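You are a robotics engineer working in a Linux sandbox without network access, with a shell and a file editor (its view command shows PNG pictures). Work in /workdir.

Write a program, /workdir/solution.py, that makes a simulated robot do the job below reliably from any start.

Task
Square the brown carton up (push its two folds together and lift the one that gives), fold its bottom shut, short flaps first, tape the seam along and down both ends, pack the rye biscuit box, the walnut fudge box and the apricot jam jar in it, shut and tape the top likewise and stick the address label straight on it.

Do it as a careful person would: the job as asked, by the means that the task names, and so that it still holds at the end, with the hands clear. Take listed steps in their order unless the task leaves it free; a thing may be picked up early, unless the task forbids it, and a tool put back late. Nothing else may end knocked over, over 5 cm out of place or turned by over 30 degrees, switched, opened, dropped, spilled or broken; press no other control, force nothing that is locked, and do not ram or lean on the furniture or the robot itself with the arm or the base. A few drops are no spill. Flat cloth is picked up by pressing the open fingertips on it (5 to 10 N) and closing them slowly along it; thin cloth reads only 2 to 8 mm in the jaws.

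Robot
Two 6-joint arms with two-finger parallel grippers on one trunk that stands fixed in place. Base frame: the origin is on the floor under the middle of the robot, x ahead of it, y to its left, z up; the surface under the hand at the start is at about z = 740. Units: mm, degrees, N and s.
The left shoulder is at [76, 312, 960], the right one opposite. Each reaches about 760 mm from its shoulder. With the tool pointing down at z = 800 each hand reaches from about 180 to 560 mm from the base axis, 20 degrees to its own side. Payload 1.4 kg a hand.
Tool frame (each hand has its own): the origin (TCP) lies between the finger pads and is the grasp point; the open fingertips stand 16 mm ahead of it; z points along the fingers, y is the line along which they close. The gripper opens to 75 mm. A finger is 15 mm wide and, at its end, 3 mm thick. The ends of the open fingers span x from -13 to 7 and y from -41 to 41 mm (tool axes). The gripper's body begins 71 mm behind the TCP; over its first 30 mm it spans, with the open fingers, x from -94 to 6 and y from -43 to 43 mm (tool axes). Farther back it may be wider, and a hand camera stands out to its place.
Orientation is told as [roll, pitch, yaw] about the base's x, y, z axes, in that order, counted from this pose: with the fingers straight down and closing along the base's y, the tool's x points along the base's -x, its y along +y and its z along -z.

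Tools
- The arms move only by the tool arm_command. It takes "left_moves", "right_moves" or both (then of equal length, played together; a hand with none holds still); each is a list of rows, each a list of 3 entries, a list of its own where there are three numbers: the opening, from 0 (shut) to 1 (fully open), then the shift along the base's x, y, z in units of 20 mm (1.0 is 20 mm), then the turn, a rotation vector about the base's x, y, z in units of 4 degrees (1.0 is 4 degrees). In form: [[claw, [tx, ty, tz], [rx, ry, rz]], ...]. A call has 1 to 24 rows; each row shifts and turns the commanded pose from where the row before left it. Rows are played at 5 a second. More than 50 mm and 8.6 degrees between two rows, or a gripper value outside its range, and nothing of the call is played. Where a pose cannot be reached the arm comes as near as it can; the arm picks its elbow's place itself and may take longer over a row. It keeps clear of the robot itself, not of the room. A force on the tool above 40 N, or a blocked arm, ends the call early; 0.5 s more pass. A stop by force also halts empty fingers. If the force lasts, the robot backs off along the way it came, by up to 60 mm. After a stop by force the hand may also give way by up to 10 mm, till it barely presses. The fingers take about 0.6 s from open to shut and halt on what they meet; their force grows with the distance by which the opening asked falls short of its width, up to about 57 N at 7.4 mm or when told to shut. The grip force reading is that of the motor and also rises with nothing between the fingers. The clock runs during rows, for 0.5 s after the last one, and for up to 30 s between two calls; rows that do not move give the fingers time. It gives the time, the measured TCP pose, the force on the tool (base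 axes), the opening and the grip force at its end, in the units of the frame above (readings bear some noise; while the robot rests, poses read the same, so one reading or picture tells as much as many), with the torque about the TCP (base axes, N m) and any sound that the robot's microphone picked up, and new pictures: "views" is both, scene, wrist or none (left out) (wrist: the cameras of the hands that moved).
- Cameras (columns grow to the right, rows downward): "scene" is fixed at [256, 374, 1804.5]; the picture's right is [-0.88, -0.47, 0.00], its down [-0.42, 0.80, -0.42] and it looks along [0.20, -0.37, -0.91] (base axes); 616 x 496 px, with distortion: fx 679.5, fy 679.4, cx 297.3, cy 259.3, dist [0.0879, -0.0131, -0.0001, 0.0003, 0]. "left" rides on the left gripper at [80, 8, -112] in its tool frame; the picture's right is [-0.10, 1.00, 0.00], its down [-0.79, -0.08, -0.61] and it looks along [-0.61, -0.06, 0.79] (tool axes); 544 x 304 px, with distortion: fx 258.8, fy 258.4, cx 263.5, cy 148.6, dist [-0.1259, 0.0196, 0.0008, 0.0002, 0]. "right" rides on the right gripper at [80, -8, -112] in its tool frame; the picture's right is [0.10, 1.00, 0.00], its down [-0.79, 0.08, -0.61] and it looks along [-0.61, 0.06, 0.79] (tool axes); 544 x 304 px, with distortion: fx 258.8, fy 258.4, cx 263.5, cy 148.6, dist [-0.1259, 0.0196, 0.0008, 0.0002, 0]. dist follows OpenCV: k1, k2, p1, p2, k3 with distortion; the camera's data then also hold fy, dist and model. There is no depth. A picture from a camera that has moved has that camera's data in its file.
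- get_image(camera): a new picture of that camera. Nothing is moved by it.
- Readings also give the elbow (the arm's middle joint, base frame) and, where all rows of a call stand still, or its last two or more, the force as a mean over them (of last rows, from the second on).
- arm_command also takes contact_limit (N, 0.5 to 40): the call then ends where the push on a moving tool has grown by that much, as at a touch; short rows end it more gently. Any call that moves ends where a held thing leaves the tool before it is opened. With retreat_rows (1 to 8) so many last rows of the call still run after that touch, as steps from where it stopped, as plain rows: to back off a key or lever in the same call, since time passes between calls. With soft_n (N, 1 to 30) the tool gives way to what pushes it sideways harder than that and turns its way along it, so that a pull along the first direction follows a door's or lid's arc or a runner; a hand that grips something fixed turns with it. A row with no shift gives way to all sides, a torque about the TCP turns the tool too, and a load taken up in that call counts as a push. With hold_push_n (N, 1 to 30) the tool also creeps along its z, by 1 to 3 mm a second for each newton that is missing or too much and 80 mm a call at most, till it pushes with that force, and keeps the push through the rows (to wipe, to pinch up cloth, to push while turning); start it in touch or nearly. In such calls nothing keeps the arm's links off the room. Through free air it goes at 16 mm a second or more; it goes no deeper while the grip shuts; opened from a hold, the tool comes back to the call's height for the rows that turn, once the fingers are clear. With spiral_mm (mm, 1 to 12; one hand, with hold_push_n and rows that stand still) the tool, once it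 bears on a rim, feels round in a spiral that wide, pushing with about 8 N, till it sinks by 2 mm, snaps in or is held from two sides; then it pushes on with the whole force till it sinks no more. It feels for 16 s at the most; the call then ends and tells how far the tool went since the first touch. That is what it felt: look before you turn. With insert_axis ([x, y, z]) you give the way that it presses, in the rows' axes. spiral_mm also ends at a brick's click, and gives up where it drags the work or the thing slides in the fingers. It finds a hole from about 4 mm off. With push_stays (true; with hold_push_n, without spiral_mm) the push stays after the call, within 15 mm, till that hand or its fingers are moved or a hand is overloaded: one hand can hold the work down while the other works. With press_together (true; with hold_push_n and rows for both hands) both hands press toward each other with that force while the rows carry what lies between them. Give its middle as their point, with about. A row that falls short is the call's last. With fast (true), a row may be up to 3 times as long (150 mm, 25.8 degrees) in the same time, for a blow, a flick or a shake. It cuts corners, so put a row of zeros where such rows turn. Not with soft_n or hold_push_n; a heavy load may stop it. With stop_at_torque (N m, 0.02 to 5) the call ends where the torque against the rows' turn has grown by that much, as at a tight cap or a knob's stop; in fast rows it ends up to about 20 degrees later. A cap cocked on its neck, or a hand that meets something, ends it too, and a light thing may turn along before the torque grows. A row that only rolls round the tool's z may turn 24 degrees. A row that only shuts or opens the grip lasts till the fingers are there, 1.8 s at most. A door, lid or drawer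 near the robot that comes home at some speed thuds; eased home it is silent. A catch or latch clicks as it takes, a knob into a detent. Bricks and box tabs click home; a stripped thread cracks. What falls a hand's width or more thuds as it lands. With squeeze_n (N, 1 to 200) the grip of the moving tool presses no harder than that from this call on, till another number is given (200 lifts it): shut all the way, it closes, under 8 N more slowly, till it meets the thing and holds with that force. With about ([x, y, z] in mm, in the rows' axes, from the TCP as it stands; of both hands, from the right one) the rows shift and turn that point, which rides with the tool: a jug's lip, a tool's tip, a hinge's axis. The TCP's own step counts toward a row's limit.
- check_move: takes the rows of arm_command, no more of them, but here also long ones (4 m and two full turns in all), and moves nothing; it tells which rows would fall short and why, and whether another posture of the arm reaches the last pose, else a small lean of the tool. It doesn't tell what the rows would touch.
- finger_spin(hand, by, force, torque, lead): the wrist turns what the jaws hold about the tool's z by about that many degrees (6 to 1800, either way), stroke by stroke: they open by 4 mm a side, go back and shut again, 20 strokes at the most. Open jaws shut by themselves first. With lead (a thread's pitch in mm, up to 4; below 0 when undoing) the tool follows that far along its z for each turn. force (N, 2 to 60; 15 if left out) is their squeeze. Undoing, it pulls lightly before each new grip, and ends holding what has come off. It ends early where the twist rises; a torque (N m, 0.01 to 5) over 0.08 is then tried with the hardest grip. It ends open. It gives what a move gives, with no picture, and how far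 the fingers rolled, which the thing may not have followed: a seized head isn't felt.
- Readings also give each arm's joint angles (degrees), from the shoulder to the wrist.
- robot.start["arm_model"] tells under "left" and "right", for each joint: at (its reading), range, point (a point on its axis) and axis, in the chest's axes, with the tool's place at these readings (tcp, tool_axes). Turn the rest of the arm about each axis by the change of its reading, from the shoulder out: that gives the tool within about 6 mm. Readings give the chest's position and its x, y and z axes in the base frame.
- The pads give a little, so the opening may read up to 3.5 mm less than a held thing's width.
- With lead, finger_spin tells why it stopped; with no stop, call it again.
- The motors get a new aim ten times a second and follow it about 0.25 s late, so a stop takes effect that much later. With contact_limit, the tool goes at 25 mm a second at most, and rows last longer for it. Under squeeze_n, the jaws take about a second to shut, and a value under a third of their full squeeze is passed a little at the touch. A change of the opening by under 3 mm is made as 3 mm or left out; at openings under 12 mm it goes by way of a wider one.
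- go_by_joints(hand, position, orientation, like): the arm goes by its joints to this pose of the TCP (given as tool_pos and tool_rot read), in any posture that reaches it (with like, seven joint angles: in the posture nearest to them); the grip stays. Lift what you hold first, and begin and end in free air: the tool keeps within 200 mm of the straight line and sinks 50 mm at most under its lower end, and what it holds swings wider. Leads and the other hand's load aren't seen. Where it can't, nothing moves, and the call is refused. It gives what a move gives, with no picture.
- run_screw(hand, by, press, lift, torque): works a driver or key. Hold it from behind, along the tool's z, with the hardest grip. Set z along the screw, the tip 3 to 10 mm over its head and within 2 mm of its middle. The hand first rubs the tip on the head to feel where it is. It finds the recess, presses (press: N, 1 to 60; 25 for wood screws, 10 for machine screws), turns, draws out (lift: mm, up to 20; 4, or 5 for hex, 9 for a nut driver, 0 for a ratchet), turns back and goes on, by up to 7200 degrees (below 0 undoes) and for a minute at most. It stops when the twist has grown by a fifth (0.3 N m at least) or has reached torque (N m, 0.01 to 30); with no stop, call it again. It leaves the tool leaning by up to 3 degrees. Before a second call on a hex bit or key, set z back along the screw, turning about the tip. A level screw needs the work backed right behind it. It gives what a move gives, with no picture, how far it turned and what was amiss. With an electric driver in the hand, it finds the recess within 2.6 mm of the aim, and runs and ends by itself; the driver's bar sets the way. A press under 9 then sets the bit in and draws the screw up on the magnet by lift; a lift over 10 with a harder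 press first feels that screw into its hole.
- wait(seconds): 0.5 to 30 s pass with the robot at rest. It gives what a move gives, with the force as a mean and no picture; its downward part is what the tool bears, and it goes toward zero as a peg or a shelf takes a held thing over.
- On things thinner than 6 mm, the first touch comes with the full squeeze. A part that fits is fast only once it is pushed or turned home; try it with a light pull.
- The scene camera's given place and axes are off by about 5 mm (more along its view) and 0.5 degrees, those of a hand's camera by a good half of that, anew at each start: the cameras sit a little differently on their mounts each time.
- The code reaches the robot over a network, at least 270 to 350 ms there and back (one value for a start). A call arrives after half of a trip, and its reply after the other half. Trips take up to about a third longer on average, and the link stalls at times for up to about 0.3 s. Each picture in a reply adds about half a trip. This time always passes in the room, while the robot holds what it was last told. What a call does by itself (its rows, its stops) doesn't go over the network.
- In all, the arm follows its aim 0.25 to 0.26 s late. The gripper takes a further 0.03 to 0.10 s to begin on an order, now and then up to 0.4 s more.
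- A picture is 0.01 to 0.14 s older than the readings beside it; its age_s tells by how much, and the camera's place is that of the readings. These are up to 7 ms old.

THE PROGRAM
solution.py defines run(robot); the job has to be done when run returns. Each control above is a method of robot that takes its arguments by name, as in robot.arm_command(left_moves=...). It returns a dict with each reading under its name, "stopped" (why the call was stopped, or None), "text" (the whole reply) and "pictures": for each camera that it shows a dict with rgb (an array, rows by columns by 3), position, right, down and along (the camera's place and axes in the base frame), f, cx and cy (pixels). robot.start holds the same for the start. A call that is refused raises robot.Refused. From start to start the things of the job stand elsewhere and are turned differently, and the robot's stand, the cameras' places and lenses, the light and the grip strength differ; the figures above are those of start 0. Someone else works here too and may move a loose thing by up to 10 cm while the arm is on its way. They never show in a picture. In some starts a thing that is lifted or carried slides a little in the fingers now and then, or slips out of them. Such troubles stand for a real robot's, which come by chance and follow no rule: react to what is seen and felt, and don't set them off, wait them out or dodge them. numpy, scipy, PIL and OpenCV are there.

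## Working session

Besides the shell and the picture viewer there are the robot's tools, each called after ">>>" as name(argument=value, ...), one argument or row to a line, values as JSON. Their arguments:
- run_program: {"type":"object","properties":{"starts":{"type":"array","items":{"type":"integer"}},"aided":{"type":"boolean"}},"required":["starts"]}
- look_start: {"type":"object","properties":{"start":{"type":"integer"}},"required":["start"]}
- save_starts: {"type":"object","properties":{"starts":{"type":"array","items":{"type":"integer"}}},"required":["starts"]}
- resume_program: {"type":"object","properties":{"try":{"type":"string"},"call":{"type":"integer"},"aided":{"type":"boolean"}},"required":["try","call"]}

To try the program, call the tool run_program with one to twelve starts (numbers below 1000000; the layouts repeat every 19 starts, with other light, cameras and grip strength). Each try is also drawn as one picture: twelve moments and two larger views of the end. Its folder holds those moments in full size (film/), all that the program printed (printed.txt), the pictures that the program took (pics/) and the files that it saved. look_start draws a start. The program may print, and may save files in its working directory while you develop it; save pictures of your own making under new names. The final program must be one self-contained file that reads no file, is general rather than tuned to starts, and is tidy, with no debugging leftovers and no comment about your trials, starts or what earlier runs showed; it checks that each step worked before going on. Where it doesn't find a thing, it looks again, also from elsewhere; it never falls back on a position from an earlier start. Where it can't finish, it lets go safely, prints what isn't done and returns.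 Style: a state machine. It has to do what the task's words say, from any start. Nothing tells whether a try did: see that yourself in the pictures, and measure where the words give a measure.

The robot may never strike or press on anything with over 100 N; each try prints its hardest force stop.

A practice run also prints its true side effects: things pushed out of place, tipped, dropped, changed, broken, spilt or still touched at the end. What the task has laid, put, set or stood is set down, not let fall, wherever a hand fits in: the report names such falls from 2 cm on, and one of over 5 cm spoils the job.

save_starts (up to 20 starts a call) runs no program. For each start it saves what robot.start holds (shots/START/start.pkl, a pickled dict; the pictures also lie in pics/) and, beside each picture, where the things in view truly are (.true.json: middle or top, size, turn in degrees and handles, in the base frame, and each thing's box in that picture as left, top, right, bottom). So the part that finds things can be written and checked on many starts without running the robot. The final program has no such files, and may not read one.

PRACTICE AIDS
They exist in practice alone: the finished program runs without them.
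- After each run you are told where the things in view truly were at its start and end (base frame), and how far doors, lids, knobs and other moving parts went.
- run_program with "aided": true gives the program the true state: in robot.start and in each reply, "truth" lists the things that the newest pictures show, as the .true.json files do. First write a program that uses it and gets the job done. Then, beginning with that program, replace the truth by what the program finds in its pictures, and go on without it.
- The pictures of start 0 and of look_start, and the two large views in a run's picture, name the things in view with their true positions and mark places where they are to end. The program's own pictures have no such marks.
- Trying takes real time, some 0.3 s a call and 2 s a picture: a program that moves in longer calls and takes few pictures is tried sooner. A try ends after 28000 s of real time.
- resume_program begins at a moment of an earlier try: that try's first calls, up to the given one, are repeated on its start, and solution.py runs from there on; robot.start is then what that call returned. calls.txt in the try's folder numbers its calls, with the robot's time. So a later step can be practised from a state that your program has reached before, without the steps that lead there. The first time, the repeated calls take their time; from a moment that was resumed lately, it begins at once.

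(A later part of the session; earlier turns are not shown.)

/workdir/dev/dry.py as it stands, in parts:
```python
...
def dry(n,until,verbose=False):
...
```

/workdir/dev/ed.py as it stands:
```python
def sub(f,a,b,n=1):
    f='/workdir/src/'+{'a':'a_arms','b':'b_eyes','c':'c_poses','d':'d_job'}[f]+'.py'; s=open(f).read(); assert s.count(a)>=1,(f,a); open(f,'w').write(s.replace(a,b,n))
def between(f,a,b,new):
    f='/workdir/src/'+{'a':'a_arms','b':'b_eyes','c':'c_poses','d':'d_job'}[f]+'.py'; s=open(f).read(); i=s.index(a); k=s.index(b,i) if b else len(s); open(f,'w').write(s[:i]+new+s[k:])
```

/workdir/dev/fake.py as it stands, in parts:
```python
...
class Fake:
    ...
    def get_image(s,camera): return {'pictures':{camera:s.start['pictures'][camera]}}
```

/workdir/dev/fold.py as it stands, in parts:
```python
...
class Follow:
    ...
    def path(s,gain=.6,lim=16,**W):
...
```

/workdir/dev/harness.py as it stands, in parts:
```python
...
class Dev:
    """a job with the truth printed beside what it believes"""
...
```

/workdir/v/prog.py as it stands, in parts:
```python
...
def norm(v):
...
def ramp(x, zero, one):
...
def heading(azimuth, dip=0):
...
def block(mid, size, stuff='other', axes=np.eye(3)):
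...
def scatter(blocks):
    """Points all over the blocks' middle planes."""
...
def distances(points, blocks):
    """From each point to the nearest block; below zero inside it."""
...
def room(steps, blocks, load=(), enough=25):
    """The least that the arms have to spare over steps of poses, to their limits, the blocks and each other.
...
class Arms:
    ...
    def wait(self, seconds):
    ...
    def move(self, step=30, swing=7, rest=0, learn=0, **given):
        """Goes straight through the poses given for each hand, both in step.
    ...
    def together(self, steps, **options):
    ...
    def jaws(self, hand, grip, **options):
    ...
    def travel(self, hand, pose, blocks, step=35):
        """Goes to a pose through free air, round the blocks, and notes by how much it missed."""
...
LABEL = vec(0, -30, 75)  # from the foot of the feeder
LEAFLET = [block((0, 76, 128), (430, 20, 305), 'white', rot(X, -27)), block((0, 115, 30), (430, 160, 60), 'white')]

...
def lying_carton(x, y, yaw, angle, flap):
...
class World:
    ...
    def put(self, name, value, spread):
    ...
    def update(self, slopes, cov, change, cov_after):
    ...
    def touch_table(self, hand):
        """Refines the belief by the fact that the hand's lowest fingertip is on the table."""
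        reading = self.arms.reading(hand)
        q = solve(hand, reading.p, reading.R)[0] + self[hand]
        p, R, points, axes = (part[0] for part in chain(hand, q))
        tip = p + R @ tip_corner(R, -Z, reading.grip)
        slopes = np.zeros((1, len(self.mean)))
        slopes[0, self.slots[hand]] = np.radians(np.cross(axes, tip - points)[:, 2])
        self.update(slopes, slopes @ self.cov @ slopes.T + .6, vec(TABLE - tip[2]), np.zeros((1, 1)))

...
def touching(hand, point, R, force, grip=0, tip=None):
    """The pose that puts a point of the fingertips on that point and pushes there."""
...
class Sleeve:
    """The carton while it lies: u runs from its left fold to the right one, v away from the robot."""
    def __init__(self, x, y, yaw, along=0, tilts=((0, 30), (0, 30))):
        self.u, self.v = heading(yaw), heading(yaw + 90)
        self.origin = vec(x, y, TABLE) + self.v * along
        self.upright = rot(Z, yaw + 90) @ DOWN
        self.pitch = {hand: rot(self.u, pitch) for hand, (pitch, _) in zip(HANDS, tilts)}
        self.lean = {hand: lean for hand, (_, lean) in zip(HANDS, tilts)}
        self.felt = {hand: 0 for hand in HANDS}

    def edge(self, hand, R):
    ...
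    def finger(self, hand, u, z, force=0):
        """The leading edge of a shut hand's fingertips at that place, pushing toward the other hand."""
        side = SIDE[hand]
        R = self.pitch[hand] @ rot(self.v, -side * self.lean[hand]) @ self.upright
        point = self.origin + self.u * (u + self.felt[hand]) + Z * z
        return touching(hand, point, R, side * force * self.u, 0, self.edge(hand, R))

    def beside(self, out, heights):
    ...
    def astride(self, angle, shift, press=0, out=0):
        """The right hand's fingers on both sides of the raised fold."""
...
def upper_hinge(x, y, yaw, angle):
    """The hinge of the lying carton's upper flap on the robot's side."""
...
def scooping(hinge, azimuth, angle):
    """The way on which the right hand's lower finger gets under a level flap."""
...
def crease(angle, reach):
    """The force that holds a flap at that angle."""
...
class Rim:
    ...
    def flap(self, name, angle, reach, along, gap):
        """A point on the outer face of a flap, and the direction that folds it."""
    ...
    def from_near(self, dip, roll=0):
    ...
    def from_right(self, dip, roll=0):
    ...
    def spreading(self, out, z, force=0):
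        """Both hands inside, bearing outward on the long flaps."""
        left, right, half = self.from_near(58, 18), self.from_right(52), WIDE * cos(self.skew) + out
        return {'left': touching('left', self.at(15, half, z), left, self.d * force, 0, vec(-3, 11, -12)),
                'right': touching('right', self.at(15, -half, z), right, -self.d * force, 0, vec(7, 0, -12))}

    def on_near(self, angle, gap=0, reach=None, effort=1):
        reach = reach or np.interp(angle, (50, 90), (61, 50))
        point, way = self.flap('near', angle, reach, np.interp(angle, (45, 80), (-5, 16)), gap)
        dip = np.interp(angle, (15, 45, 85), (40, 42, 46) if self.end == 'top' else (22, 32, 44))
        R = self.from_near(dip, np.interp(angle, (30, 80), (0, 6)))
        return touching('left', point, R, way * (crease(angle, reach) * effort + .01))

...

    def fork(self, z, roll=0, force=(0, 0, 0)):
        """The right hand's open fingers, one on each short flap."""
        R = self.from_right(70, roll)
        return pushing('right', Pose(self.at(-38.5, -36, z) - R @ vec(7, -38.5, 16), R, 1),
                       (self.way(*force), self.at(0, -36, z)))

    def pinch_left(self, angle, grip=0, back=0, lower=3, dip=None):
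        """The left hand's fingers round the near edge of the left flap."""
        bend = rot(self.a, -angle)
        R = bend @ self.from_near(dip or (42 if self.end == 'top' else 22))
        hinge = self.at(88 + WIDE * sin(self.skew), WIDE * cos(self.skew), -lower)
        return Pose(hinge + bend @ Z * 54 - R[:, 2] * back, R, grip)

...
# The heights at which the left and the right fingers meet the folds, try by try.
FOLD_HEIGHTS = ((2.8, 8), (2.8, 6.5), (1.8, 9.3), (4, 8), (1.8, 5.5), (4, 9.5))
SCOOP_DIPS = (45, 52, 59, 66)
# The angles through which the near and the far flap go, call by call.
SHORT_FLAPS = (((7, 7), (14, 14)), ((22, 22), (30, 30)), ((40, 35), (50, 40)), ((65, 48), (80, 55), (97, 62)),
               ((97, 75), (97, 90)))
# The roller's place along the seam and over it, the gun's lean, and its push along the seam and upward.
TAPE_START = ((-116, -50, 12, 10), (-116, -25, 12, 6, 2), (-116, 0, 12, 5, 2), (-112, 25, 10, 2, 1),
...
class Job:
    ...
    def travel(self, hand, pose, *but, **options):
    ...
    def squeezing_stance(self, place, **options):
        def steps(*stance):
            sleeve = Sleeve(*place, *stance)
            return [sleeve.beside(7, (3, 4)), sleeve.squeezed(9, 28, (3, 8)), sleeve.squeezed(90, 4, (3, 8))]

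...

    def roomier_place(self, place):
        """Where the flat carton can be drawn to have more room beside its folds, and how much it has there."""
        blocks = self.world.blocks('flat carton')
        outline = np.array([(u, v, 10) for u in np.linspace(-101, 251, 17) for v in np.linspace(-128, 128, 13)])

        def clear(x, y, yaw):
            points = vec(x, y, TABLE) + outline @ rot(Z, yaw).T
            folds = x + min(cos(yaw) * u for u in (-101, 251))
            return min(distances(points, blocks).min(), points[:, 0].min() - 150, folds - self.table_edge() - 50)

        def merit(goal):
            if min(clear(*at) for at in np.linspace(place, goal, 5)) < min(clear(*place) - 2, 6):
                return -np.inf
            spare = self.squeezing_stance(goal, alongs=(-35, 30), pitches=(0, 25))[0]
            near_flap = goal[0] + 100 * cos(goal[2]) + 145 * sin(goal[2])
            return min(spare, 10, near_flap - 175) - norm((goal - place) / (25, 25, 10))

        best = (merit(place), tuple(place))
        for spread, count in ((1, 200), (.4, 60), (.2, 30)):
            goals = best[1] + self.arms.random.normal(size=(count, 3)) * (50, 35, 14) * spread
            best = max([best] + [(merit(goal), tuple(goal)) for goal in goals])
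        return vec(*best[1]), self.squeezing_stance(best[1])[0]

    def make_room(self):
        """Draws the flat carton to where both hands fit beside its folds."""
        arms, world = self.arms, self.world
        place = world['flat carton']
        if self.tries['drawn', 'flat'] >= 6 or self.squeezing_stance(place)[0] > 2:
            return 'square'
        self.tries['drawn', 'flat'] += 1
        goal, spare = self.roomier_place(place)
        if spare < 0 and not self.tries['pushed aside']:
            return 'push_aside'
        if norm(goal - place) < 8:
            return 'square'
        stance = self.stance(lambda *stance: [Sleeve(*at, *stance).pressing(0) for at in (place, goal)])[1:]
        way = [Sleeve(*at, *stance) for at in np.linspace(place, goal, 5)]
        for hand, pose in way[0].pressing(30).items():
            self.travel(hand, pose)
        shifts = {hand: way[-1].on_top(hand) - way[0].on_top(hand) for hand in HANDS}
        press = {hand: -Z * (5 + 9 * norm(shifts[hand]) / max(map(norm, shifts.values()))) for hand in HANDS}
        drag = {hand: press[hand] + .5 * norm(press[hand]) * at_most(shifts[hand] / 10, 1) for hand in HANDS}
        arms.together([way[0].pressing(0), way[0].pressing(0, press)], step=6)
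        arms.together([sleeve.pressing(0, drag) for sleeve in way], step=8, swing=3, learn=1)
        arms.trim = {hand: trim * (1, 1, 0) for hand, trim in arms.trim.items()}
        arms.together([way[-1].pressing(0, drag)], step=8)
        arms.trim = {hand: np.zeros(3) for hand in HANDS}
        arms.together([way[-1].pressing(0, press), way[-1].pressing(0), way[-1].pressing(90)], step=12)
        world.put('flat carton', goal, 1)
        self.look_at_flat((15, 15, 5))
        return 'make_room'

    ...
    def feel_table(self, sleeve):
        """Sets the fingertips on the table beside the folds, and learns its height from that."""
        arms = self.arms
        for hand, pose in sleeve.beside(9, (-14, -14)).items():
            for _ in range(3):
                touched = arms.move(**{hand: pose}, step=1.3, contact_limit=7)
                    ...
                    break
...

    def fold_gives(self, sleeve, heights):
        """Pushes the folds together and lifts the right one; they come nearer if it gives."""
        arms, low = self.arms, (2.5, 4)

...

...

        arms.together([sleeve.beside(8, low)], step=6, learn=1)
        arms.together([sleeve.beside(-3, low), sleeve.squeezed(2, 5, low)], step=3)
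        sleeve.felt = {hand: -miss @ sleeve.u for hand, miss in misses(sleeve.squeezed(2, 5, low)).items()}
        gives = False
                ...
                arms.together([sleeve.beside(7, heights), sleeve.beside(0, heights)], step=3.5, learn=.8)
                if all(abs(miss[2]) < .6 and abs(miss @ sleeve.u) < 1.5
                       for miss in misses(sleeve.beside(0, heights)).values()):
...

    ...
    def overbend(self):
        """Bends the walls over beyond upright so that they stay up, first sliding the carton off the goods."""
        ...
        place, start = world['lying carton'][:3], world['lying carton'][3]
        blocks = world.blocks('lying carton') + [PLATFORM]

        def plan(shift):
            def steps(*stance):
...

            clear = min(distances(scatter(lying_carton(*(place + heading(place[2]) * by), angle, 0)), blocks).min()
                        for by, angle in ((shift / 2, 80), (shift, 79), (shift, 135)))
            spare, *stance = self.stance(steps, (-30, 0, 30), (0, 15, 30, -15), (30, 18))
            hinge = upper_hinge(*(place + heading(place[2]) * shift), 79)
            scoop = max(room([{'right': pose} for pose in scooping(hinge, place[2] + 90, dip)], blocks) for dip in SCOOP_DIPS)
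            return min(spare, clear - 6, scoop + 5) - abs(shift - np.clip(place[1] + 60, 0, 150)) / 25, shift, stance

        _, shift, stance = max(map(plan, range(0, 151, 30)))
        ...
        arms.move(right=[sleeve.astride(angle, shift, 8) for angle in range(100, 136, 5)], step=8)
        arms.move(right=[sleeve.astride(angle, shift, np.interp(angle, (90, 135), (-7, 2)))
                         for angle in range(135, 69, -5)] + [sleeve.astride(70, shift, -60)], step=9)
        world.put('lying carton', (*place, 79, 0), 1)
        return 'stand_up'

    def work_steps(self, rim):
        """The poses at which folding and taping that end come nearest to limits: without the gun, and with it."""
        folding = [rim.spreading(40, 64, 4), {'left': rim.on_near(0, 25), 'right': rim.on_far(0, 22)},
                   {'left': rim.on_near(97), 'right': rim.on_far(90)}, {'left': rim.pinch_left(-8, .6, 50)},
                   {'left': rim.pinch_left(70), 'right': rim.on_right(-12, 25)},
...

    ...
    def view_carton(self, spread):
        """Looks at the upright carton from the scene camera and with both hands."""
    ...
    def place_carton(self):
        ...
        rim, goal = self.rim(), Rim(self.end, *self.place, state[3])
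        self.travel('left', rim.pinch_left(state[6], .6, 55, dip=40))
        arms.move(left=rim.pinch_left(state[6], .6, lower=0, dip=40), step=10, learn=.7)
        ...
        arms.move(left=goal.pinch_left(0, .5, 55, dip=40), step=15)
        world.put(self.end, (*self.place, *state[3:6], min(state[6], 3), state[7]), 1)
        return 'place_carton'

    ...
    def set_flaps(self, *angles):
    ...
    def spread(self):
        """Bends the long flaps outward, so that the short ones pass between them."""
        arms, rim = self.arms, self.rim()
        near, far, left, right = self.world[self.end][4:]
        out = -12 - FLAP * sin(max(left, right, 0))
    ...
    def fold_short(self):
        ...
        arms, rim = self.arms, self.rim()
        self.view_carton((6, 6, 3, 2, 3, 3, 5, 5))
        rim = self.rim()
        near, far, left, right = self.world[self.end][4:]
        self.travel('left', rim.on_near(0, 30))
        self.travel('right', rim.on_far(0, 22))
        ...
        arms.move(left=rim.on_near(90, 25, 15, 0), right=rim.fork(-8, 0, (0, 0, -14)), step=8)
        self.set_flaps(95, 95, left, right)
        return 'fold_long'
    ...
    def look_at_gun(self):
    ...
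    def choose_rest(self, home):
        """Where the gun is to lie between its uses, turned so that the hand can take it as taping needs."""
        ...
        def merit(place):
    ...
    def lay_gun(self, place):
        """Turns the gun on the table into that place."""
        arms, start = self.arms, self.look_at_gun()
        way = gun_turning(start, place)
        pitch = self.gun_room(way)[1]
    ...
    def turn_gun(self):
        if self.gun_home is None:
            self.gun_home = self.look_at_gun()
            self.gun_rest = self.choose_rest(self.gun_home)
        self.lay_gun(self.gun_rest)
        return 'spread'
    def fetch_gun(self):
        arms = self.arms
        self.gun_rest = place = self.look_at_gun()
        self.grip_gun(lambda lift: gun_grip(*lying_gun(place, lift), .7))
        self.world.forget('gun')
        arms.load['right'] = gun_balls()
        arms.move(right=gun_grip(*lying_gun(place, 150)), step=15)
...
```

>>> resume_program(
  try="106_start0",
  call=81,
  aided=true,
)

```text
start 0: the program crashed; ended at 307 s after 28 calls; force stops 1, the hardest at 44 N; side effects: parcel right is still touched; parcel back is still touched; picture: runs/107_start0/film.png
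truly, at the start (base frame, mm): brown carton middle [464.0, -26.0, 742.0], turned -94.0 degrees; rye biscuit box middle [474.0, 175.0, 760.0], turned -97.0 degrees; brown carton inside top [417.0, -23.0, 818.0], turned -94.0 degrees; walnut fudge box middle [352.0, 171.0, 758.0], turned -72.0 degrees; apricot jam jar middle [603.0, 167.0, 765.0], turned -63.0 degrees; address label middle [590.0, -358.0, 815.0], turned -83.0 degrees; brown carton back bottom flap middle [364.0, -169.0, 751.0], turned to 0.0 degrees (shut 90.0, open 0.0); brown carton back wall middle [455.0, -175.0, 751.0], turned to 178.0 degrees (shut 90.0, open 0.0); brown carton front bottom flap middle [373.0, -20.0, 742.0], turned to 0.0 degrees (shut 90.0, open 0.0); brown carton left bottom flap middle [379.0, 5.0, 748.0], turned to 0.0 degrees (shut 90.0, open 0.0); brown carton back top flap middle [546.0, -181.0, 751.0], turned to 0.0 degrees (shut 90.0, open 0.0); brown carton left wall middle [466.0, 0.0, 748.0], turned to 2.0 degrees (shut 90.0, open 0.0); brown carton front top flap middle [555.0, -31.0, 742.0], turned to 0.0 degrees (shut 90.0, open 0.0); brown carton left top flap middle [553.0, -6.0, 748.0], turned to 0.0 degrees (shut 90.0, open 0.0); label feeder middle [621.0, -355.0, 777.0], turned -83.0 degrees; red tape gun middle [463.0, -523.0, 769.0], turned 8.0 degrees
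truly, at the end (base frame, mm): brown carton middle [466.0, -24.0, 742.0], turned -95.0 degrees; rye biscuit box middle [472.0, 177.0, 760.0], turned -99.0 degrees; brown carton inside top [419.0, -20.0, 818.0], turned -95.0 degrees; walnut fudge box middle [352.0, 173.0, 758.0], turned -73.0 degrees; apricot jam jar middle [603.0, 167.0, 765.0], turned -63.0 degrees; address label middle [590.0, -358.0, 815.0], turned -83.0 degrees; brown carton right wall middle [462.0, -72.0, 798.0], turned to 135.0 degrees (shut 90.0, open 0.0); brown carton back wall middle [476.0, 82.0, 851.0], turned to 45.0 degrees (shut 90.0, open 0.0); brown carton right bottom flap middle [375.0, -64.0, 798.0], turned to -0.0 degrees (shut 90.0, open 0.0); brown carton right top flap middle [549.0, -80.0, 798.0], turned to -0.0 degrees (shut 90.0, open 0.0); brown carton back bottom flap middle [385.0, 90.0, 852.0], turned to -0.4 degrees (shut 90.0, open 0.0); brown carton back top flap middle [567.0, 73.0, 851.0], turned to 0.0 degrees (shut 90.0, open 0.0); brown carton front bottom flap middle [375.0, -16.0, 742.0], turned to 0.1 degrees (shut 90.0, open 0.0); brown carton front top flap middle [557.0, -32.0, 742.0], turned to 0.5 degrees (shut 90.0, open 0.0); brown carton left wall middle [480.0, 130.0, 795.0], turned to 135.0 degrees (shut 90.0, open 0.0); brown carton left bottom flap middle [393.0, 136.0, 797.0], turned to 2.9 degrees (shut 90.0, open 0.0)
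truly, parts that move: brown carton back bottom flap turns from 90 (shut) to 0 (open) degrees: 0 at the start, -0.4 to 0 on the way, -0.4 at the end; brown carton back wall turns from 90 (shut) to 0 (open) degrees: 178 at the start, 45 to 178 on the way, 45 at the end; brown carton front bottom flap turns from 90 (shut) to 0 (open) degrees: 0 at the start, 0 to 0.1 on the way, 0.1 at the end; brown carton left bottom flap turns from 90 (shut) to 0 (open) degrees: 0 at the start, 0 to 2.9 on the way, 2.9 at the end; brown carton back top flap turns from 90 (shut) to 0 (open) degrees: 0 at the start, 0 to 0 on the way, 0 at the end; brown carton left wall turns from 90 (shut) to 0 (open) degrees: 2 at the start, 2 to 135.1 on the way, 135 at the end; brown carton front top flap turns from 90 (shut) to 0 (open) degrees: 0 at the start, 0 to 0.9 on the way, 0.5 at the end; brown carton left top flap turns from 90 (shut) to 0 (open) degrees: 0 at the start, 0 to 3.4 on the way, 1.3 at the end
 [82] a true(465,-43,-95,-,0)
 [84] 15s true(465,-43,-95,-,0)
 [88] at 135 true(465,-42,-95,135,0)
(-5,-6,8)
 [91] after 135 0 true(465,-41,-95,83,0)
 [95] at 135 true(465,-40,-95,135,0)
(-3,-6,11)
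 [99] after 135 10 true(465,-39,-95,84,0)
 [103] at 143 true(466,-33,-95,135,0)
(-1,-11,28)
 [106] after 143 0 true(465,-33,-95,81,0)
   [109] ['stopped in row 23 (right hand): the force on the tool passed its limit at 44 N (the readings are from after th']
Traceback (most recent call last):
  File "solution.py", line 11, in run
    A.move(right=[s.astride(a,0,8) for a in np.linspace(st,top,12)],step=8); tell(f'at {top}'); print(I(A.force('right')))
    ~~~~~~^^^^^^^^^^^^^^^^^^^^^^^^^^^^^^^^^^^^^^^^^^^^^^^^^^^^^^^^^^^^^^^^^
  File "/workdir/runs/107_start0/prog.py", line 372, in move
    touched = self.play({hand: track + track[-1:] * rest for hand, track in tracks.items()}, **given)
  File "/workdir/dev/harness.py", line 65, in played
    try: return play(a,tracks,**k)
                ~~~~^^^^^^^^^^^^^^
  File "/workdir/runs/107_start0/prog.py", line 346, in play
    raise Blocked(str(stopped))
prog.Blocked: stopped in row 23 (right hand): the force on the tool passed its limit at 44 N (the readings are from after the stop); the commanded pose is now the measured one
```

```bash
cd /workdir/dev; cat > ../solution.py <<'EOF'
import sys; sys.path.insert(0,'/workdir/dev')
from harness import *
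def run(robot):
    D=Dev(robot,('106_start0',81)); P=D.P; j=D.j; A=j.arms; W=j.world; r=D.r
    def tell(t):
        r.get_image(camera='scene'); print(t,{k:r.T[k]['now'] for k in ('left wall','right wall','back wall') if k in r.fresh},A.reply['time_s'])
    def series(t):
        tell(t)
        for w in (5,10,25): A.wait(w); tell('  ')
    series('first')
    s=P.Sleeve(465+11,-43+7,-94,0,((0,30),(0,30)))
    for cyc,dwell in ((1,0),(1,60),(5,0)):
        A.move(right=s.astride(72,0,-35,20),step=15,learn=.8); A.move(right=s.astride(72,0,8,8),step=8)
        A.move(right=[s.astride(a,0,8) for a in np.linspace(72,135,12)],step=8)
        for _ in range(cyc-1): A.move(right=[s.astride(a,0,8) for a in (125,115,105,95,105,115,125,135)],step=12)
        for _ in range(dwell//30): A.wait(30)
        A.move(right=[s.astride(a,0,np.interp(a,(90,135),(-7,2))) for a in range(135,69,-5)]+[s.astride(70,0,-60)],step=9); series(f'after {cyc} {dwell}')
EOF
```

```text
(no output)
```

>>> resume_program(
  try="106_start0",
  call=81,
  aided=true,
)

```text
start 0: the program ran to its end; ended at 522 s after 49 calls; force stops 0; side effects: none; picture: runs/108_start0/film.png
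truly, at the start (base frame, mm): brown carton middle [464.0, -26.0, 742.0], turned -94.0 degrees; rye biscuit box middle [474.0, 175.0, 760.0], turned -97.0 degrees; brown carton inside top [417.0, -23.0, 818.0], turned -94.0 degrees; walnut fudge box middle [352.0, 171.0, 758.0], turned -72.0 degrees; apricot jam jar middle [603.0, 167.0, 765.0], turned -63.0 degrees; address label middle [590.0, -358.0, 815.0], turned -83.0 degrees; brown carton back bottom flap middle [364.0, -169.0, 751.0], turned to 0.0 degrees (shut 90.0, open 0.0); brown carton back wall middle [455.0, -175.0, 751.0], turned to 178.0 degrees (shut 90.0, open 0.0); brown carton front bottom flap middle [373.0, -20.0, 742.0], turned to 0.0 degrees (shut 90.0, open 0.0); brown carton left bottom flap middle [379.0, 5.0, 748.0], turned to 0.0 degrees (shut 90.0, open 0.0); brown carton back top flap middle [546.0, -181.0, 751.0], turned to 0.0 degrees (shut 90.0, open 0.0); brown carton left wall middle [466.0, 0.0, 748.0], turned to 2.0 degrees (shut 90.0, open 0.0); brown carton front top flap middle [555.0, -31.0, 742.0], turned to 0.0 degrees (shut 90.0, open 0.0); brown carton left top flap middle [553.0, -6.0, 748.0], turned to 0.0 degrees (shut 90.0, open 0.0); label feeder middle [621.0, -355.0, 777.0], turned -83.0 degrees; red tape gun middle [463.0, -523.0, 769.0], turned 8.0 degrees
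truly, at the end (base frame, mm): brown carton middle [476.0, 10.0, 742.0], turned -90.0 degrees; rye biscuit box middle [470.0, 196.0, 760.0], turned -95.0 degrees; walnut fudge box middle [349.0, 181.0, 758.0], turned -75.0 degrees; apricot jam jar middle [603.0, 167.0, 765.0], turned -63.0 degrees; address label middle [590.0, -358.0, 815.0], turned -83.0 degrees; brown carton right wall middle [476.0, -88.0, 819.0], turned to 92.4 degrees (shut 90.0, open 0.0); brown carton right bottom flap middle [388.0, -88.0, 819.0], turned to 0.0 degrees (shut 90.0, open 0.0); brown carton right top flap middle [563.0, -88.0, 819.0], turned to 0.0 degrees (shut 90.0, open 0.0); brown carton back wall middle [476.0, 17.0, 895.0], turned to 87.6 degrees (shut 90.0, open 0.0); brown carton back bottom flap middle [385.0, 17.0, 896.0], turned to -1.1 degrees (shut 90.0, open 0.0); brown carton back top flap middle [567.0, 17.0, 895.0], turned to 0.0 degrees (shut 90.0, open 0.0); brown carton front bottom flap middle [385.0, 11.0, 742.0], turned to 0.0 degrees (shut 90.0, open 0.0); label feeder middle [621.0, -355.0, 777.0], turned -83.0 degrees; brown carton front top flap middle [567.0, 10.0, 742.0], turned to 1.0 degrees (shut 90.0, open 0.0); brown carton left wall middle [476.0, 115.0, 819.0], turned to 92.4 degrees (shut 90.0, open 0.0); brown carton left bottom flap middle [389.0, 115.0, 819.0], turned to 1.4 degrees (shut 90.0, open 0.0)
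truly, parts that move: brown carton back bottom flap turns from 90 (shut) to 0 (open) degrees: 0 at the start, -1.1 to 0 on the way, -1.1 at the end; brown carton back wall turns from 90 (shut) to 0 (open) degrees: 178 at the start, 45 to 178 on the way, 87.6 at the end; brown carton front bottom flap turns from 90 (shut) to 0 (open) degrees: 0 at the start, 0 to 0.1 on the way, 0 at the end; brown carton left bottom flap turns from 90 (shut) to 0 (open) degrees: 0 at the start, 0 to 3.8 on the way, 1.4 at the end; brown carton back top flap turns from 90 (shut) to 0 (open) degrees: 0 at the start, 0 to 0 on the way, 0 at the end; brown carton left wall turns from 90 (shut) to 0 (open) degrees: 2 at the start, 2 to 135 on the way, 92.4 at the end; brown carton front top flap turns from 90 (shut) to 0 (open) degrees: 0 at the start, 0 to 1 on the way, 1 at the end; brown carton left top flap turns from 90 (shut) to 0 (open) degrees: 0 at the start, 0 to 1.5 on the way, 1.5 at the end
first {'left wall': 74.9, 'right wall': 74.9, 'back wall': 105.1} 213.0
   {'left wall': 74.9, 'right wall': 74.9, 'back wall': 105.1} 219.8
   {'left wall': 74.9, 'right wall': 74.9, 'back wall': 105.1} 231.1
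   {'left wall': 74.9, 'right wall': 74.9, 'back wall': 105.1} 257.6
after 1 0 {'left wall': 82.5, 'right wall': 82.5, 'back wall': 97.5} 275.7
   {'left wall': 82.5, 'right wall': 82.5, 'back wall': 97.5} 282.1
   {'left wall': 82.5, 'right wall': 82.5, 'back wall': 97.5} 293.5
   {'left wall': 82.5, 'right wall': 82.5, 'back wall': 97.5} 319.9
after 1 60 {'left wall': 92.4, 'right wall': 92.4, 'back wall': 87.6} 399.4
   {'left wall': 92.4, 'right wall': 92.4, 'back wall': 87.6} 405.7
   {'left wall': 92.4, 'right wall': 92.4, 'back wall': 87.6} 417.1
   {'left wall': 92.4, 'right wall': 92.4, 'back wall': 87.6} 443.4
after 5 0 {'left wall': 92.4, 'right wall': 92.4, 'back wall': 87.6} 477.6
   {'left wall': 92.4, 'right wall': 92.4, 'back wall': 87.6} 483.9
   {'left wall': 92.4, 'right wall': 92.4, 'back wall': 87.6} 495.3
   {'left wall': 92.4, 'right wall': 92.4, 'back wall': 87.6} 521.7
```

```bash
cd /workdir/dev; cat > e.py <<'EOF'
from ed import *
between('d',"        arms.move(right=[sleeve.astride(angle, shift, np.interp(angle, (90, 135), (-7, 2)))","        return 'stand_up'","""        arms.wait(5)
        arms.move(right=[sleeve.astride(angle, shift, press) for angle, press in (
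            (135, 0), (125, -3), (115, -6), (105, -10), (95, -18), (85, -35), (85, -60))], step=9)
        world.put('lying carton', (*place, 86, 0), 1)
""")
EOF
python e.py; cat > ../solution.py <<'EOF'
import sys; sys.path.insert(0,'/workdir/dev')
from harness import *
def run(robot):
    D=Dev(robot,('106_start0',69)); P=D.P; j=D.j; A=j.arms; W=j.world; r=D.r
    def tell(t):
        r.get_image(camera='scene'); print(t,{k:r.T[k]['now'] for k in ('left wall','right wall','back wall') if k in r.fresh},r.T['brown carton']['centre'])
    j.overbend(); tell('first')
    s=P.Sleeve(*W['lying carton'][:3],0,((0,30),(0,30)))
    for dwell in (10,20,30):
        A.move(right=s.astride(80,0,-35,20),step=15,learn=.8); A.move(right=s.astride(80,0,8,8),step=8)
        A.move(right=[s.astride(a,0,8) for a in np.linspace(80,135,12)],step=8); A.wait(dwell)
        A.move(right=[s.astride(a,0,p) for a,p in ((135, 0), (125, -3), (115, -6), (105, -10), (95, -18), (85, -35), (85, -60))],step=9); tell(f'after {dwell}')
    j.state='stand_up'; D.run(until=('spread','turn_gun'),most=2)
EOF
```

```text
(no output)
```

>>> resume_program(
  try="106_start0",
  call=69,
  aided=true,
)

```text
start 0: the program ran to its end; ended at 376 s after 53 calls; force stops 0; side effects: none; picture: runs/109_start0/film.png
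truly, at the start (base frame, mm): brown carton middle [464.0, -26.0, 742.0], turned -94.0 degrees; rye biscuit box middle [474.0, 175.0, 760.0], turned -97.0 degrees; brown carton inside top [417.0, -23.0, 818.0], turned -94.0 degrees; walnut fudge box middle [352.0, 171.0, 758.0], turned -72.0 degrees; apricot jam jar middle [603.0, 167.0, 765.0], turned -63.0 degrees; address label middle [590.0, -358.0, 815.0], turned -83.0 degrees; brown carton back bottom flap middle [364.0, -169.0, 751.0], turned to 0.0 degrees (shut 90.0, open 0.0); brown carton back wall middle [455.0, -175.0, 751.0], turned to 178.0 degrees (shut 90.0, open 0.0); brown carton front bottom flap middle [373.0, -20.0, 742.0], turned to 0.0 degrees (shut 90.0, open 0.0); brown carton left bottom flap middle [379.0, 5.0, 748.0], turned to 0.0 degrees (shut 90.0, open 0.0); brown carton back top flap middle [546.0, -181.0, 751.0], turned to 0.0 degrees (shut 90.0, open 0.0); brown carton left wall middle [466.0, 0.0, 748.0], turned to 2.0 degrees (shut 90.0, open 0.0); brown carton front top flap middle [555.0, -31.0, 742.0], turned to 0.0 degrees (shut 90.0, open 0.0); brown carton left top flap middle [553.0, -6.0, 748.0], turned to 0.0 degrees (shut 90.0, open 0.0); label feeder middle [621.0, -355.0, 777.0], turned -83.0 degrees; red tape gun middle [463.0, -523.0, 769.0], turned 8.0 degrees
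truly, at the end (base frame, mm): brown carton middle [406.0, -94.0, 869.0], turned -39.0 degrees; rye biscuit box middle [471.0, 183.0, 760.0], turned -98.0 degrees; brown carton inside top [454.0, -35.0, 916.0], turned -39.0 degrees; walnut fudge box middle [351.0, 172.0, 758.0], turned -73.0 degrees; apricot jam jar middle [603.0, 167.0, 765.0], turned -63.0 degrees; address label middle [590.0, -358.0, 815.0], turned -83.0 degrees; brown carton left bottom flap middle [381.0, 24.0, 956.0], turned to 1.5 degrees (shut 90.0, open 0.0); brown carton front bottom flap middle [406.0, -94.0, 960.0], turned to -0.0 degrees (shut 90.0, open 0.0); brown carton left wall middle [381.0, 25.0, 869.0], turned to 84.3 degrees (shut 90.0, open 0.0); brown carton right bottom flap middle [539.0, -104.0, 956.0], turned to 0.0 degrees (shut 90.0, open 0.0); brown carton back bottom flap middle [512.0, 13.0, 960.0], turned to 4.9 degrees (shut 90.0, open 0.0); brown carton back wall middle [514.0, 16.0, 869.0], turned to 95.7 degrees (shut 90.0, open 0.0); brown carton right wall middle [539.0, -103.0, 869.0], turned to 84.3 degrees (shut 90.0, open 0.0); brown carton left top flap middle [381.0, 24.0, 782.0], turned to 1.2 degrees (shut 90.0, open 0.0); brown carton front top flap middle [407.0, -93.0, 778.0], turned to 2.6 degrees (shut 90.0, open 0.0); brown carton back top flap middle [514.0, 16.0, 778.0], turned to -0.4 degrees (shut 90.0, open 0.0)
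truly, parts that move: brown carton back bottom flap turns from 90 (shut) to 0 (open) degrees: 0 at the start, -37.4 to 27.4 on the way, 4.9 at the end; brown carton back wall turns from 90 (shut) to 0 (open) degrees: 178 at the start, 45 to 178 on the way, 95.7 at the end; brown carton front bottom flap turns from 90 (shut) to 0 (open) degrees: 0 at the start, 0 to 0 on the way, -0 at the end; brown carton left bottom flap turns from 90 (shut) to 0 (open) degrees: 0 at the start, 0 to 3.1 on the way, 1.5 at the end; brown carton back top flap turns from 90 (shut) to 0 (open) degrees: 0 at the start, -0.4 to 7.3 on the way, -0.4 at the end; brown carton left wall turns from 90 (shut) to 0 (open) degrees: 2 at the start, 2 to 135 on the way, 84.3 at the end; brown carton front top flap turns from 90 (shut) to 0 (open) degrees: 0 at the start, 0 to 2.6 on the way, 2.6 at the end; brown carton left top flap turns from 90 (shut) to 0 (open) degrees: 0 at the start, 0 to 3.4 on the way, 1.2 at the end
first {'left wall': 90.5, 'right wall': 90.5, 'back wall': 89.5} [465.0, -43.0, 742.0]
after 10 {'left wall': 92.4, 'right wall': 92.4, 'back wall': 87.6} [468.0, -11.0, 742.0]
after 20 {'left wall': 92.4, 'right wall': 92.4, 'back wall': 87.6} [471.0, -7.0, 742.0]
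after 30 {'left wall': 92.4, 'right wall': 92.4, 'back wall': 87.6} [474.0, -4.0, 742.0]
 [103] look lying c ok true(474,-4,-92,92,0) err(10,-12,2,6,-3) s117/188 r73/250
== 110 place_carton bot (104s)
 [115] look bottom ok true(430,-31,149,2,1,0,5,0) err(12,7,0,1,0,0,1,0) s182/403 r88/203 l98/225
== 122 place_carton bot (118s)
```

```bash
cd /workdir/dev; cat > e.py <<'EOF'
from ed import *
sub('d',"        arms.wait(5)\n","        arms.wait(8)\n")
sub('d',"world.put('lying carton', (*place, 86, 0), 1)","world.put('lying carton', (*place, 89, 0), 1)")
sub('d',"FOLD_HEIGHTS = ((2.8, 8), (2.8, 6.5), (1.8, 9.3), (4, 8), (1.8, 5.5), (4, 9.5))","FOLD_HEIGHTS = ((3.2, 7.6), (3.2, 9), (4.4, 7.6), (3.2, 6.2), (4.4, 9.3), (2.6, 5))")
sub('d',"SCOOP_DIPS = (45, 52, 59, 66)","SCOOP_DIPS = (42, 50)\nSLIDES = range(0, 151, 30)")
between('d',"# The angles through which the near","# The roller's place","")
sub('b',"""        self.update(slopes, slopes @ self.cov @ slopes.T + .6, vec(TABLE - tip[2]), np.zeros((1, 1)))""",
"""        flex = .07 * self.arms.force(hand)[2]
        self.update(slopes, slopes @ self.cov @ slopes.T + .2, vec(TABLE - tip[2] - flex), np.zeros((1, 1)))""")
sub('b',"block((0, 76, 128), (430, 20, 305), 'white', rot(X, -27))","block((0, 76, 128), (450, 40, 305), 'white', rot(X, -27))")
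sub('d',"arms, low = self.arms, (2.5, 4)","arms, low = self.arms, (4, 4.5)")
sub('d',"""                if all(abs(miss[2]) < .6""","""                sleeve.floor += max(arms.force('left')[2] - 7, 0) / 7
                if all(abs(miss[2]) < .6""")
sub('d',"""        arms.together([sleeve.beside(8, low)], step=6, learn=1)
""","""        arms.together([sleeve.beside(8, low)], step=6, learn=1)
        sleeve.floor += max(arms.force('left')[2] - 5, 0) / 5
""")
sub('c',"""        self.felt = {hand: 0 for hand in HANDS}
""","""        self.felt, self.floor = {hand: 0 for hand in HANDS}, 0
""")
sub('c',"point = self.origin + self.u * (u + self.felt[hand]) + Z * z","point = self.origin + self.u * (u + self.felt[hand]) + Z * (z + self.floor * (hand == 'left'))")
# room for the later steps
sub('d',"""    def roomier_place(self, place):""",'''    def sliding_room(self, place, shift):
        """The room for bending the carton over and for taking its flap, once it is slid to the right by so much."""
        blocks = self.world.blocks('flat carton', 'lying carton') + [PLATFORM]
        at = place + heading(place[2]) * shift
        clear = min(distances(scatter(lying_carton(*at, angle, 0)), blocks).min() for angle in (85, 135))
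        if clear < -10:
            return clear - 6
        scoop = max(room([{'right': pose} for pose in scooping(upper_hinge(*at, 89), at[2] + 90, dip)[1::2]], blocks)
                    for dip in SCOOP_DIPS)
        return min(clear - 4, scoop)

    def later_room(self, place):
        return max(self.sliding_room(place, shift) for shift in SLIDES)

    def roomier_place(self, place):''')
between('d',"            spare = self.squeezing_stance(goal, alongs","        return vec(*best[1]), self","""            near_flap = goal[0] + 100 * cos(goal[2]) + 145 * sin(goal[2])
            spare, cost = min(10, near_flap - 175), norm((goal - place) / (25, 25, 10))
            if spare - cost > best[0]:
                spare = min(spare, self.squeezing_stance(goal, alongs=(-35, 30), pitches=(0, 25))[0])
            if spare - cost > best[0]:
                spare = min(spare, self.later_room(goal) + 4)
            return spare - cost

        best = (-np.inf, tuple(place))
        best = max((merit(goal), tuple(goal)) for goal in (place, place if self.place is None else self.place))
        for spread, count in ((1, 200), (.4, 60), (.2, 30)):
            for goal in best[1] + self.arms.random.normal(size=(count, 3)) * (50, 35, 14) * spread:
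                best = max(best, (merit(goal), tuple(goal)))
""")
sub('d',"or self.squeezing_stance(place)[0] > 2:","or min(self.squeezing_stance(place)[0], self.later_room(place) + 3) > 2:")
sub('d',"""        goal, spare = self.roomier_place(place)
""","""        goal, spare = self.roomier_place(place)
        self.place = goal
""")
between('d',"            clear = min(distances(scatter(lying_carton(*(place + heading","        sleeve = Sleeve(*place, *stance)\n        out","""            spare, *stance = self.stance(steps, (-30, 0, 30), (0, 15, 30, -15), (30, 18))
            return min(spare, self.sliding_room(place, shift)) - abs(shift - np.clip(place[1] + 60, 0, 150)) / 25, shift, stance

        _, shift, stance = max(map(plan, SLIDES))
""")
sub('d',"        blocks = world.blocks('lying carton') + [PLATFORM]\n\n","\n")
# drawing the upright carton
sub('c',"""    def pinch_left(self, angle, grip=0, back=0, lower=3, dip=None):""","""    def pinch_top(self, angle, grip=0, back=0):
        \"\"\"The left hand's fingers round the upper edge of the left flap.\"\"\"
        R = rot(self.a, -angle) @ self.from_near(58)
        return Pose(self.flap('left', angle, 64, 10, 0)[0] - R[:, 2] * back, R, grip)

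    def pinch_left(self, angle, grip=0, back=0, lower=3):""")
sub('c',"self.from_near(dip or (42","self.from_near((42")
sub('c',"self.from_near((42 if self.end == 'top' else 22))","self.from_near(42 if self.end == 'top' else 22)")
between('d',"        self.travel('left', rim.pinch_left(state[6], .6, 55, dip=40))","        world.put(self.end, (*self.place, *state[3:6]","""        self.travel('left', rim.pinch_top(state[6], .6, 65))
        arms.move(left=rim.pinch_top(state[6], .6), step=10, learn=.7)
        arms.move(left=rim.pinch_top(state[6]), rest=3)
        arms.move(left=goal.pinch_top(0), step=8, swing=2.5, learn=1)
        arms.move(left=goal.pinch_top(0))
        arms.jaws('left', .5)
        arms.move(left=goal.pinch_top(0, .5, 65), step=15)
""")
# short flaps one after the other
between('c',"    def on_near(self","    def fork(self","""    def on_near(self, angle, reach, along, gap=0, effort=1, brace=0):
        \"\"\"The left hand's fingertips on the near flap; brace is what they push toward the far end besides.\"\"\"
        point, way = self.flap('near', angle, reach, along, gap)
        dip = np.interp(angle, (15, 45, 85), (40, 42, 46) if self.end == 'top' else (22, 32, 44))
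        force = way * (crease(angle, reach) * effort + .01) - self.a * brace
        return touching('left', point, self.from_near(dip), force)

    def on_far(self, angle, reach, along, gap=0):
        point, way = self.flap('far', angle, reach, along, gap)
        R = self.from_right(np.interp(angle, (0, 40, 90), (42, 50, 67)), np.interp(angle, (0, 60), (12, 20)))
        return touching('right', point, R, way * crease(angle, reach), 1, vec(7, -37.5, 16))

    def folding_near(self, angle, gap=0):
        \"\"\"The left hand folds the near flap; the right one backs the carton up, lower down on the far flap.\"\"\"
        return {'left': self.on_near(angle, 63, 0, gap), 'right': self.on_far(9 * min(angle / 12, cos(angle)), 50, 0, gap)}

    def folding_far(self, angle, gap=0):
        \"\"\"The right hand folds the far flap; the left one holds the carton by the folded near flap.\"\"\"
        return {'left': self.on_near(94, 32, 4, brace=crease(angle, 60) * cos(angle) * .85), 'right': self.on_far(angle, 60, -26, gap)}

""")
sub('d',"""        folding = [rim.spreading(40, 64, 4), {'left': rim.on_near(0, 25), 'right': rim.on_far(0, 22)},
                   {'left': rim.on_near(97), 'right': rim.on_far(90)},""","""        folding = [rim.spreading(40, 64, 4), rim.folding_near(0, 24),
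                   rim.folding_far(90),""")
between('d',"        self.travel('left', rim.on_near(0, 30))","        self.set_flaps(95, 95","""        for hand, pose in rim.folding_near(0, 24).items():
            self.travel(hand, pose)
        arms.together([rim.folding_near(0, 2)], step=6, learn=.7)
        for angles in ((6, 14), (24, 34), (46, 58), (76, 94)):
            arms.together([rim.folding_near(angle) for angle in angles], step=8, learn=.5)
        arms.trim['left'] = np.zeros(3)
        arms.move(left=[rim.on_near(angle, 63, 0, effort=ramp(angle, 40, 95)) for angle in (75, 55, 35)]
                  + [rim.on_near(32, 32, 4, 5, 0)], step=10, learn=.7)
        arms.move(left=[rim.on_near(angle, 32, 4, effort=ramp(angle, 40, 95)) for angle in (45, 60, 77, 94)], step=6, learn=.5)
        arms.together([{'left': rim.folding_far(0)['left'], 'right': rim.on_far(0, 50, 0, 10)},
                       rim.folding_far(0, 10), rim.folding_far(0, 2)], step=8, learn=.5)
        for angles in ((6, 14), (24, 34), (46, 58), (76, 90)):
            arms.together([rim.folding_far(angle) for angle in angles], step=8, learn=.5)
        arms.move(right=rim.fork(-6, 10, (0, 0, -6)), step=6, learn=.6)
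        arms.trim = {hand: np.zeros(3) for hand in HANDS}
        arms.move(right=rim.fork(-8, 0, (0, 0, -14)), step=6)
        arms.move(left=rim.on_near(90, 15, 10, 25, 0), step=8)
""")
sub('d',"self.view_carton((6, 6, 3, 2, 3, 3, 5, 5))","self.view_carton((8, 8, 6, 6, 3, 3, 5, 5))")
sub('d',"""        arms, rim = self.arms, self.rim()
        self.view_carton((8, 8, 6""","""        arms = self.arms
        self.view_carton((8, 8, 6""")
sub('c',"""        return {'left': touching('left', self.at(15, half, z), left""","""        along = WIDE * sin(self.skew)
        return {'left': touching('left', self.at(15 + along, half, z), left""")
sub('c',"self.at(15, -half, z), right","self.at(15 - along, -half, z), right")
sub('d',"""        arms, start = self.arms, self.look_at_gun()
""","""        arms, start = self.arms, self.world['gun']
""")
sub('d',"""        if self.gun_home is None:
            self.gun_home = self.look_at_gun()
            self.gun_rest = self.choose_rest(self.gun_home)
""","""        place = self.look_at_gun()
        if self.gun_home is None:
            self.gun_home, self.gun_rest = place, self.choose_rest(place)
""")
EOF
python e.py; cat > dr.sh <<'EOF'
f(){ sed 's/fold_[a-z]*:([^)]*)([-0-9]*, .l., .fing., .arm., [0-9]*)//g; s/put_gun_down:([^)]*)([^)]*table[^)]*)//g; s/tape:([^)]*)([^)]*body., .body[^)]*)//g' | tr -d "'" | sed 's/, /,/g; s/  */ /g' | cut -c1-700; }
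timeout 560 python dry.py "$1" $3 > /tmp/d1.txt 2>&1 &
timeout 560 python dry.py "$2" $3 > /tmp/d2.txt 2>&1; wait; cat /tmp/d1.txt /tmp/d2.txt | f
EOF
time bash dr.sh "range(0,19,2)" "range(1,19,2)" fetch_gun
```

```text
0 [460. -25. 148.5] [ 463. -523. 8.] [ 443. -543. 35.] 772 overbend:(7,r,4,217)(2,l,fing,rye bi,114) (0,0,0)
2 [435. 15. 148.5] [ 436. -305. 0.] [ 416. -355. 45.] 806 (0,0,0)
4 [429. 40. 156.] [ 397. -347. 11.] [ 397. -367. 45.] 866 (16,0,-24)
6 [429. 40. 150.] [ 428. -324. 13.] [ 408. -344. 45.] 849 (-15,-15,4)
8 [404. 30. 150.] [ 413.3 -376.7 -0.2] [ 413.3 -396.7 45. ] 825 stand_up:(14,r,4,333)(-1,r,fing,body,275) (0,0,0)
10 [441. 15. 150.] [ 459. -447. 2.] [ 439. -467. 35.] 807 overbend:(1,r,4,223)(19,l,fing,rye bi,115) (0,0,0)
12 [460. -10. 148.5] [ 478.5 -383.1 0.8] [ 478.5 -403.1 45. ] 894 (-27,10,-26)
14 [410. 15. 144.] [ 331. -429. 0.] [ 311. -449. 35.] 925 push_aside:(16,r,4,37)(-28,l,tip,rye bi,70) square:(36,r,3,209)(-12,r,body,feeder,210) (22,37,-22)
16 [435. 22. 150.] [ 449.8 -405. 11. ] [ 429.8 -425. 35. ] 841 make_room:(16,l,4,29)(-2,r,fing,feeder,88) (0,-13,11)
18 [435. 48. 156.] [ 479.8 -350.7 -15.5] [ 459.8 -370.7 45. ] 822 (0,0,0)
1 [410. 15. 145.5] [ 320. -387. -2.] [ 300. -407. 35.] 929 push_aside:(10,l,4,87)(-7,l,fing,aprico,62) turn_gun:(5,l,4,479)(-2,r,cam,body,506) (79,83,20)
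3 [441. 15. 150.] [ 379. -414. 8.] [ 359. -434. 35.] 792 (0,0,0)
5 [410. 15. 144.] [ 437.6 -441.4 -1. ] [ 417.6 -461.4 35. ] 835 (1,9,21)
7 [441. 15. 150.] [ 386. -455. 0.] [ 366. -475. 35.] 803 (0,0,0)
9 [435. 33. 150.] [ 462. -320. 9.] [ 442. -340. 55.] 873 overbend:(1,r,4,208)(22,l,body,rye bi,173) (-33,5,-9)
11 [441. 15. 150.] [ 386. -355. 0.] [ 386. -375. 45.] 807 (0,0,0)
13 [429. 15. 150.] [ 375. -438. -9.] [ 355. -458. 35.] 806 (0,0,0)
15 [441. 15. 150.] [ 539. -379. 2.] [ 539. -399. 45.] 825 (0,0,0)
17 [429. 40. 153.] [ 418. -348. -13.] [ 418. -368. 45.] 817 (0,0,0)
real	1m50.161s
user	3m19.274s
sys	0m0.762s
```

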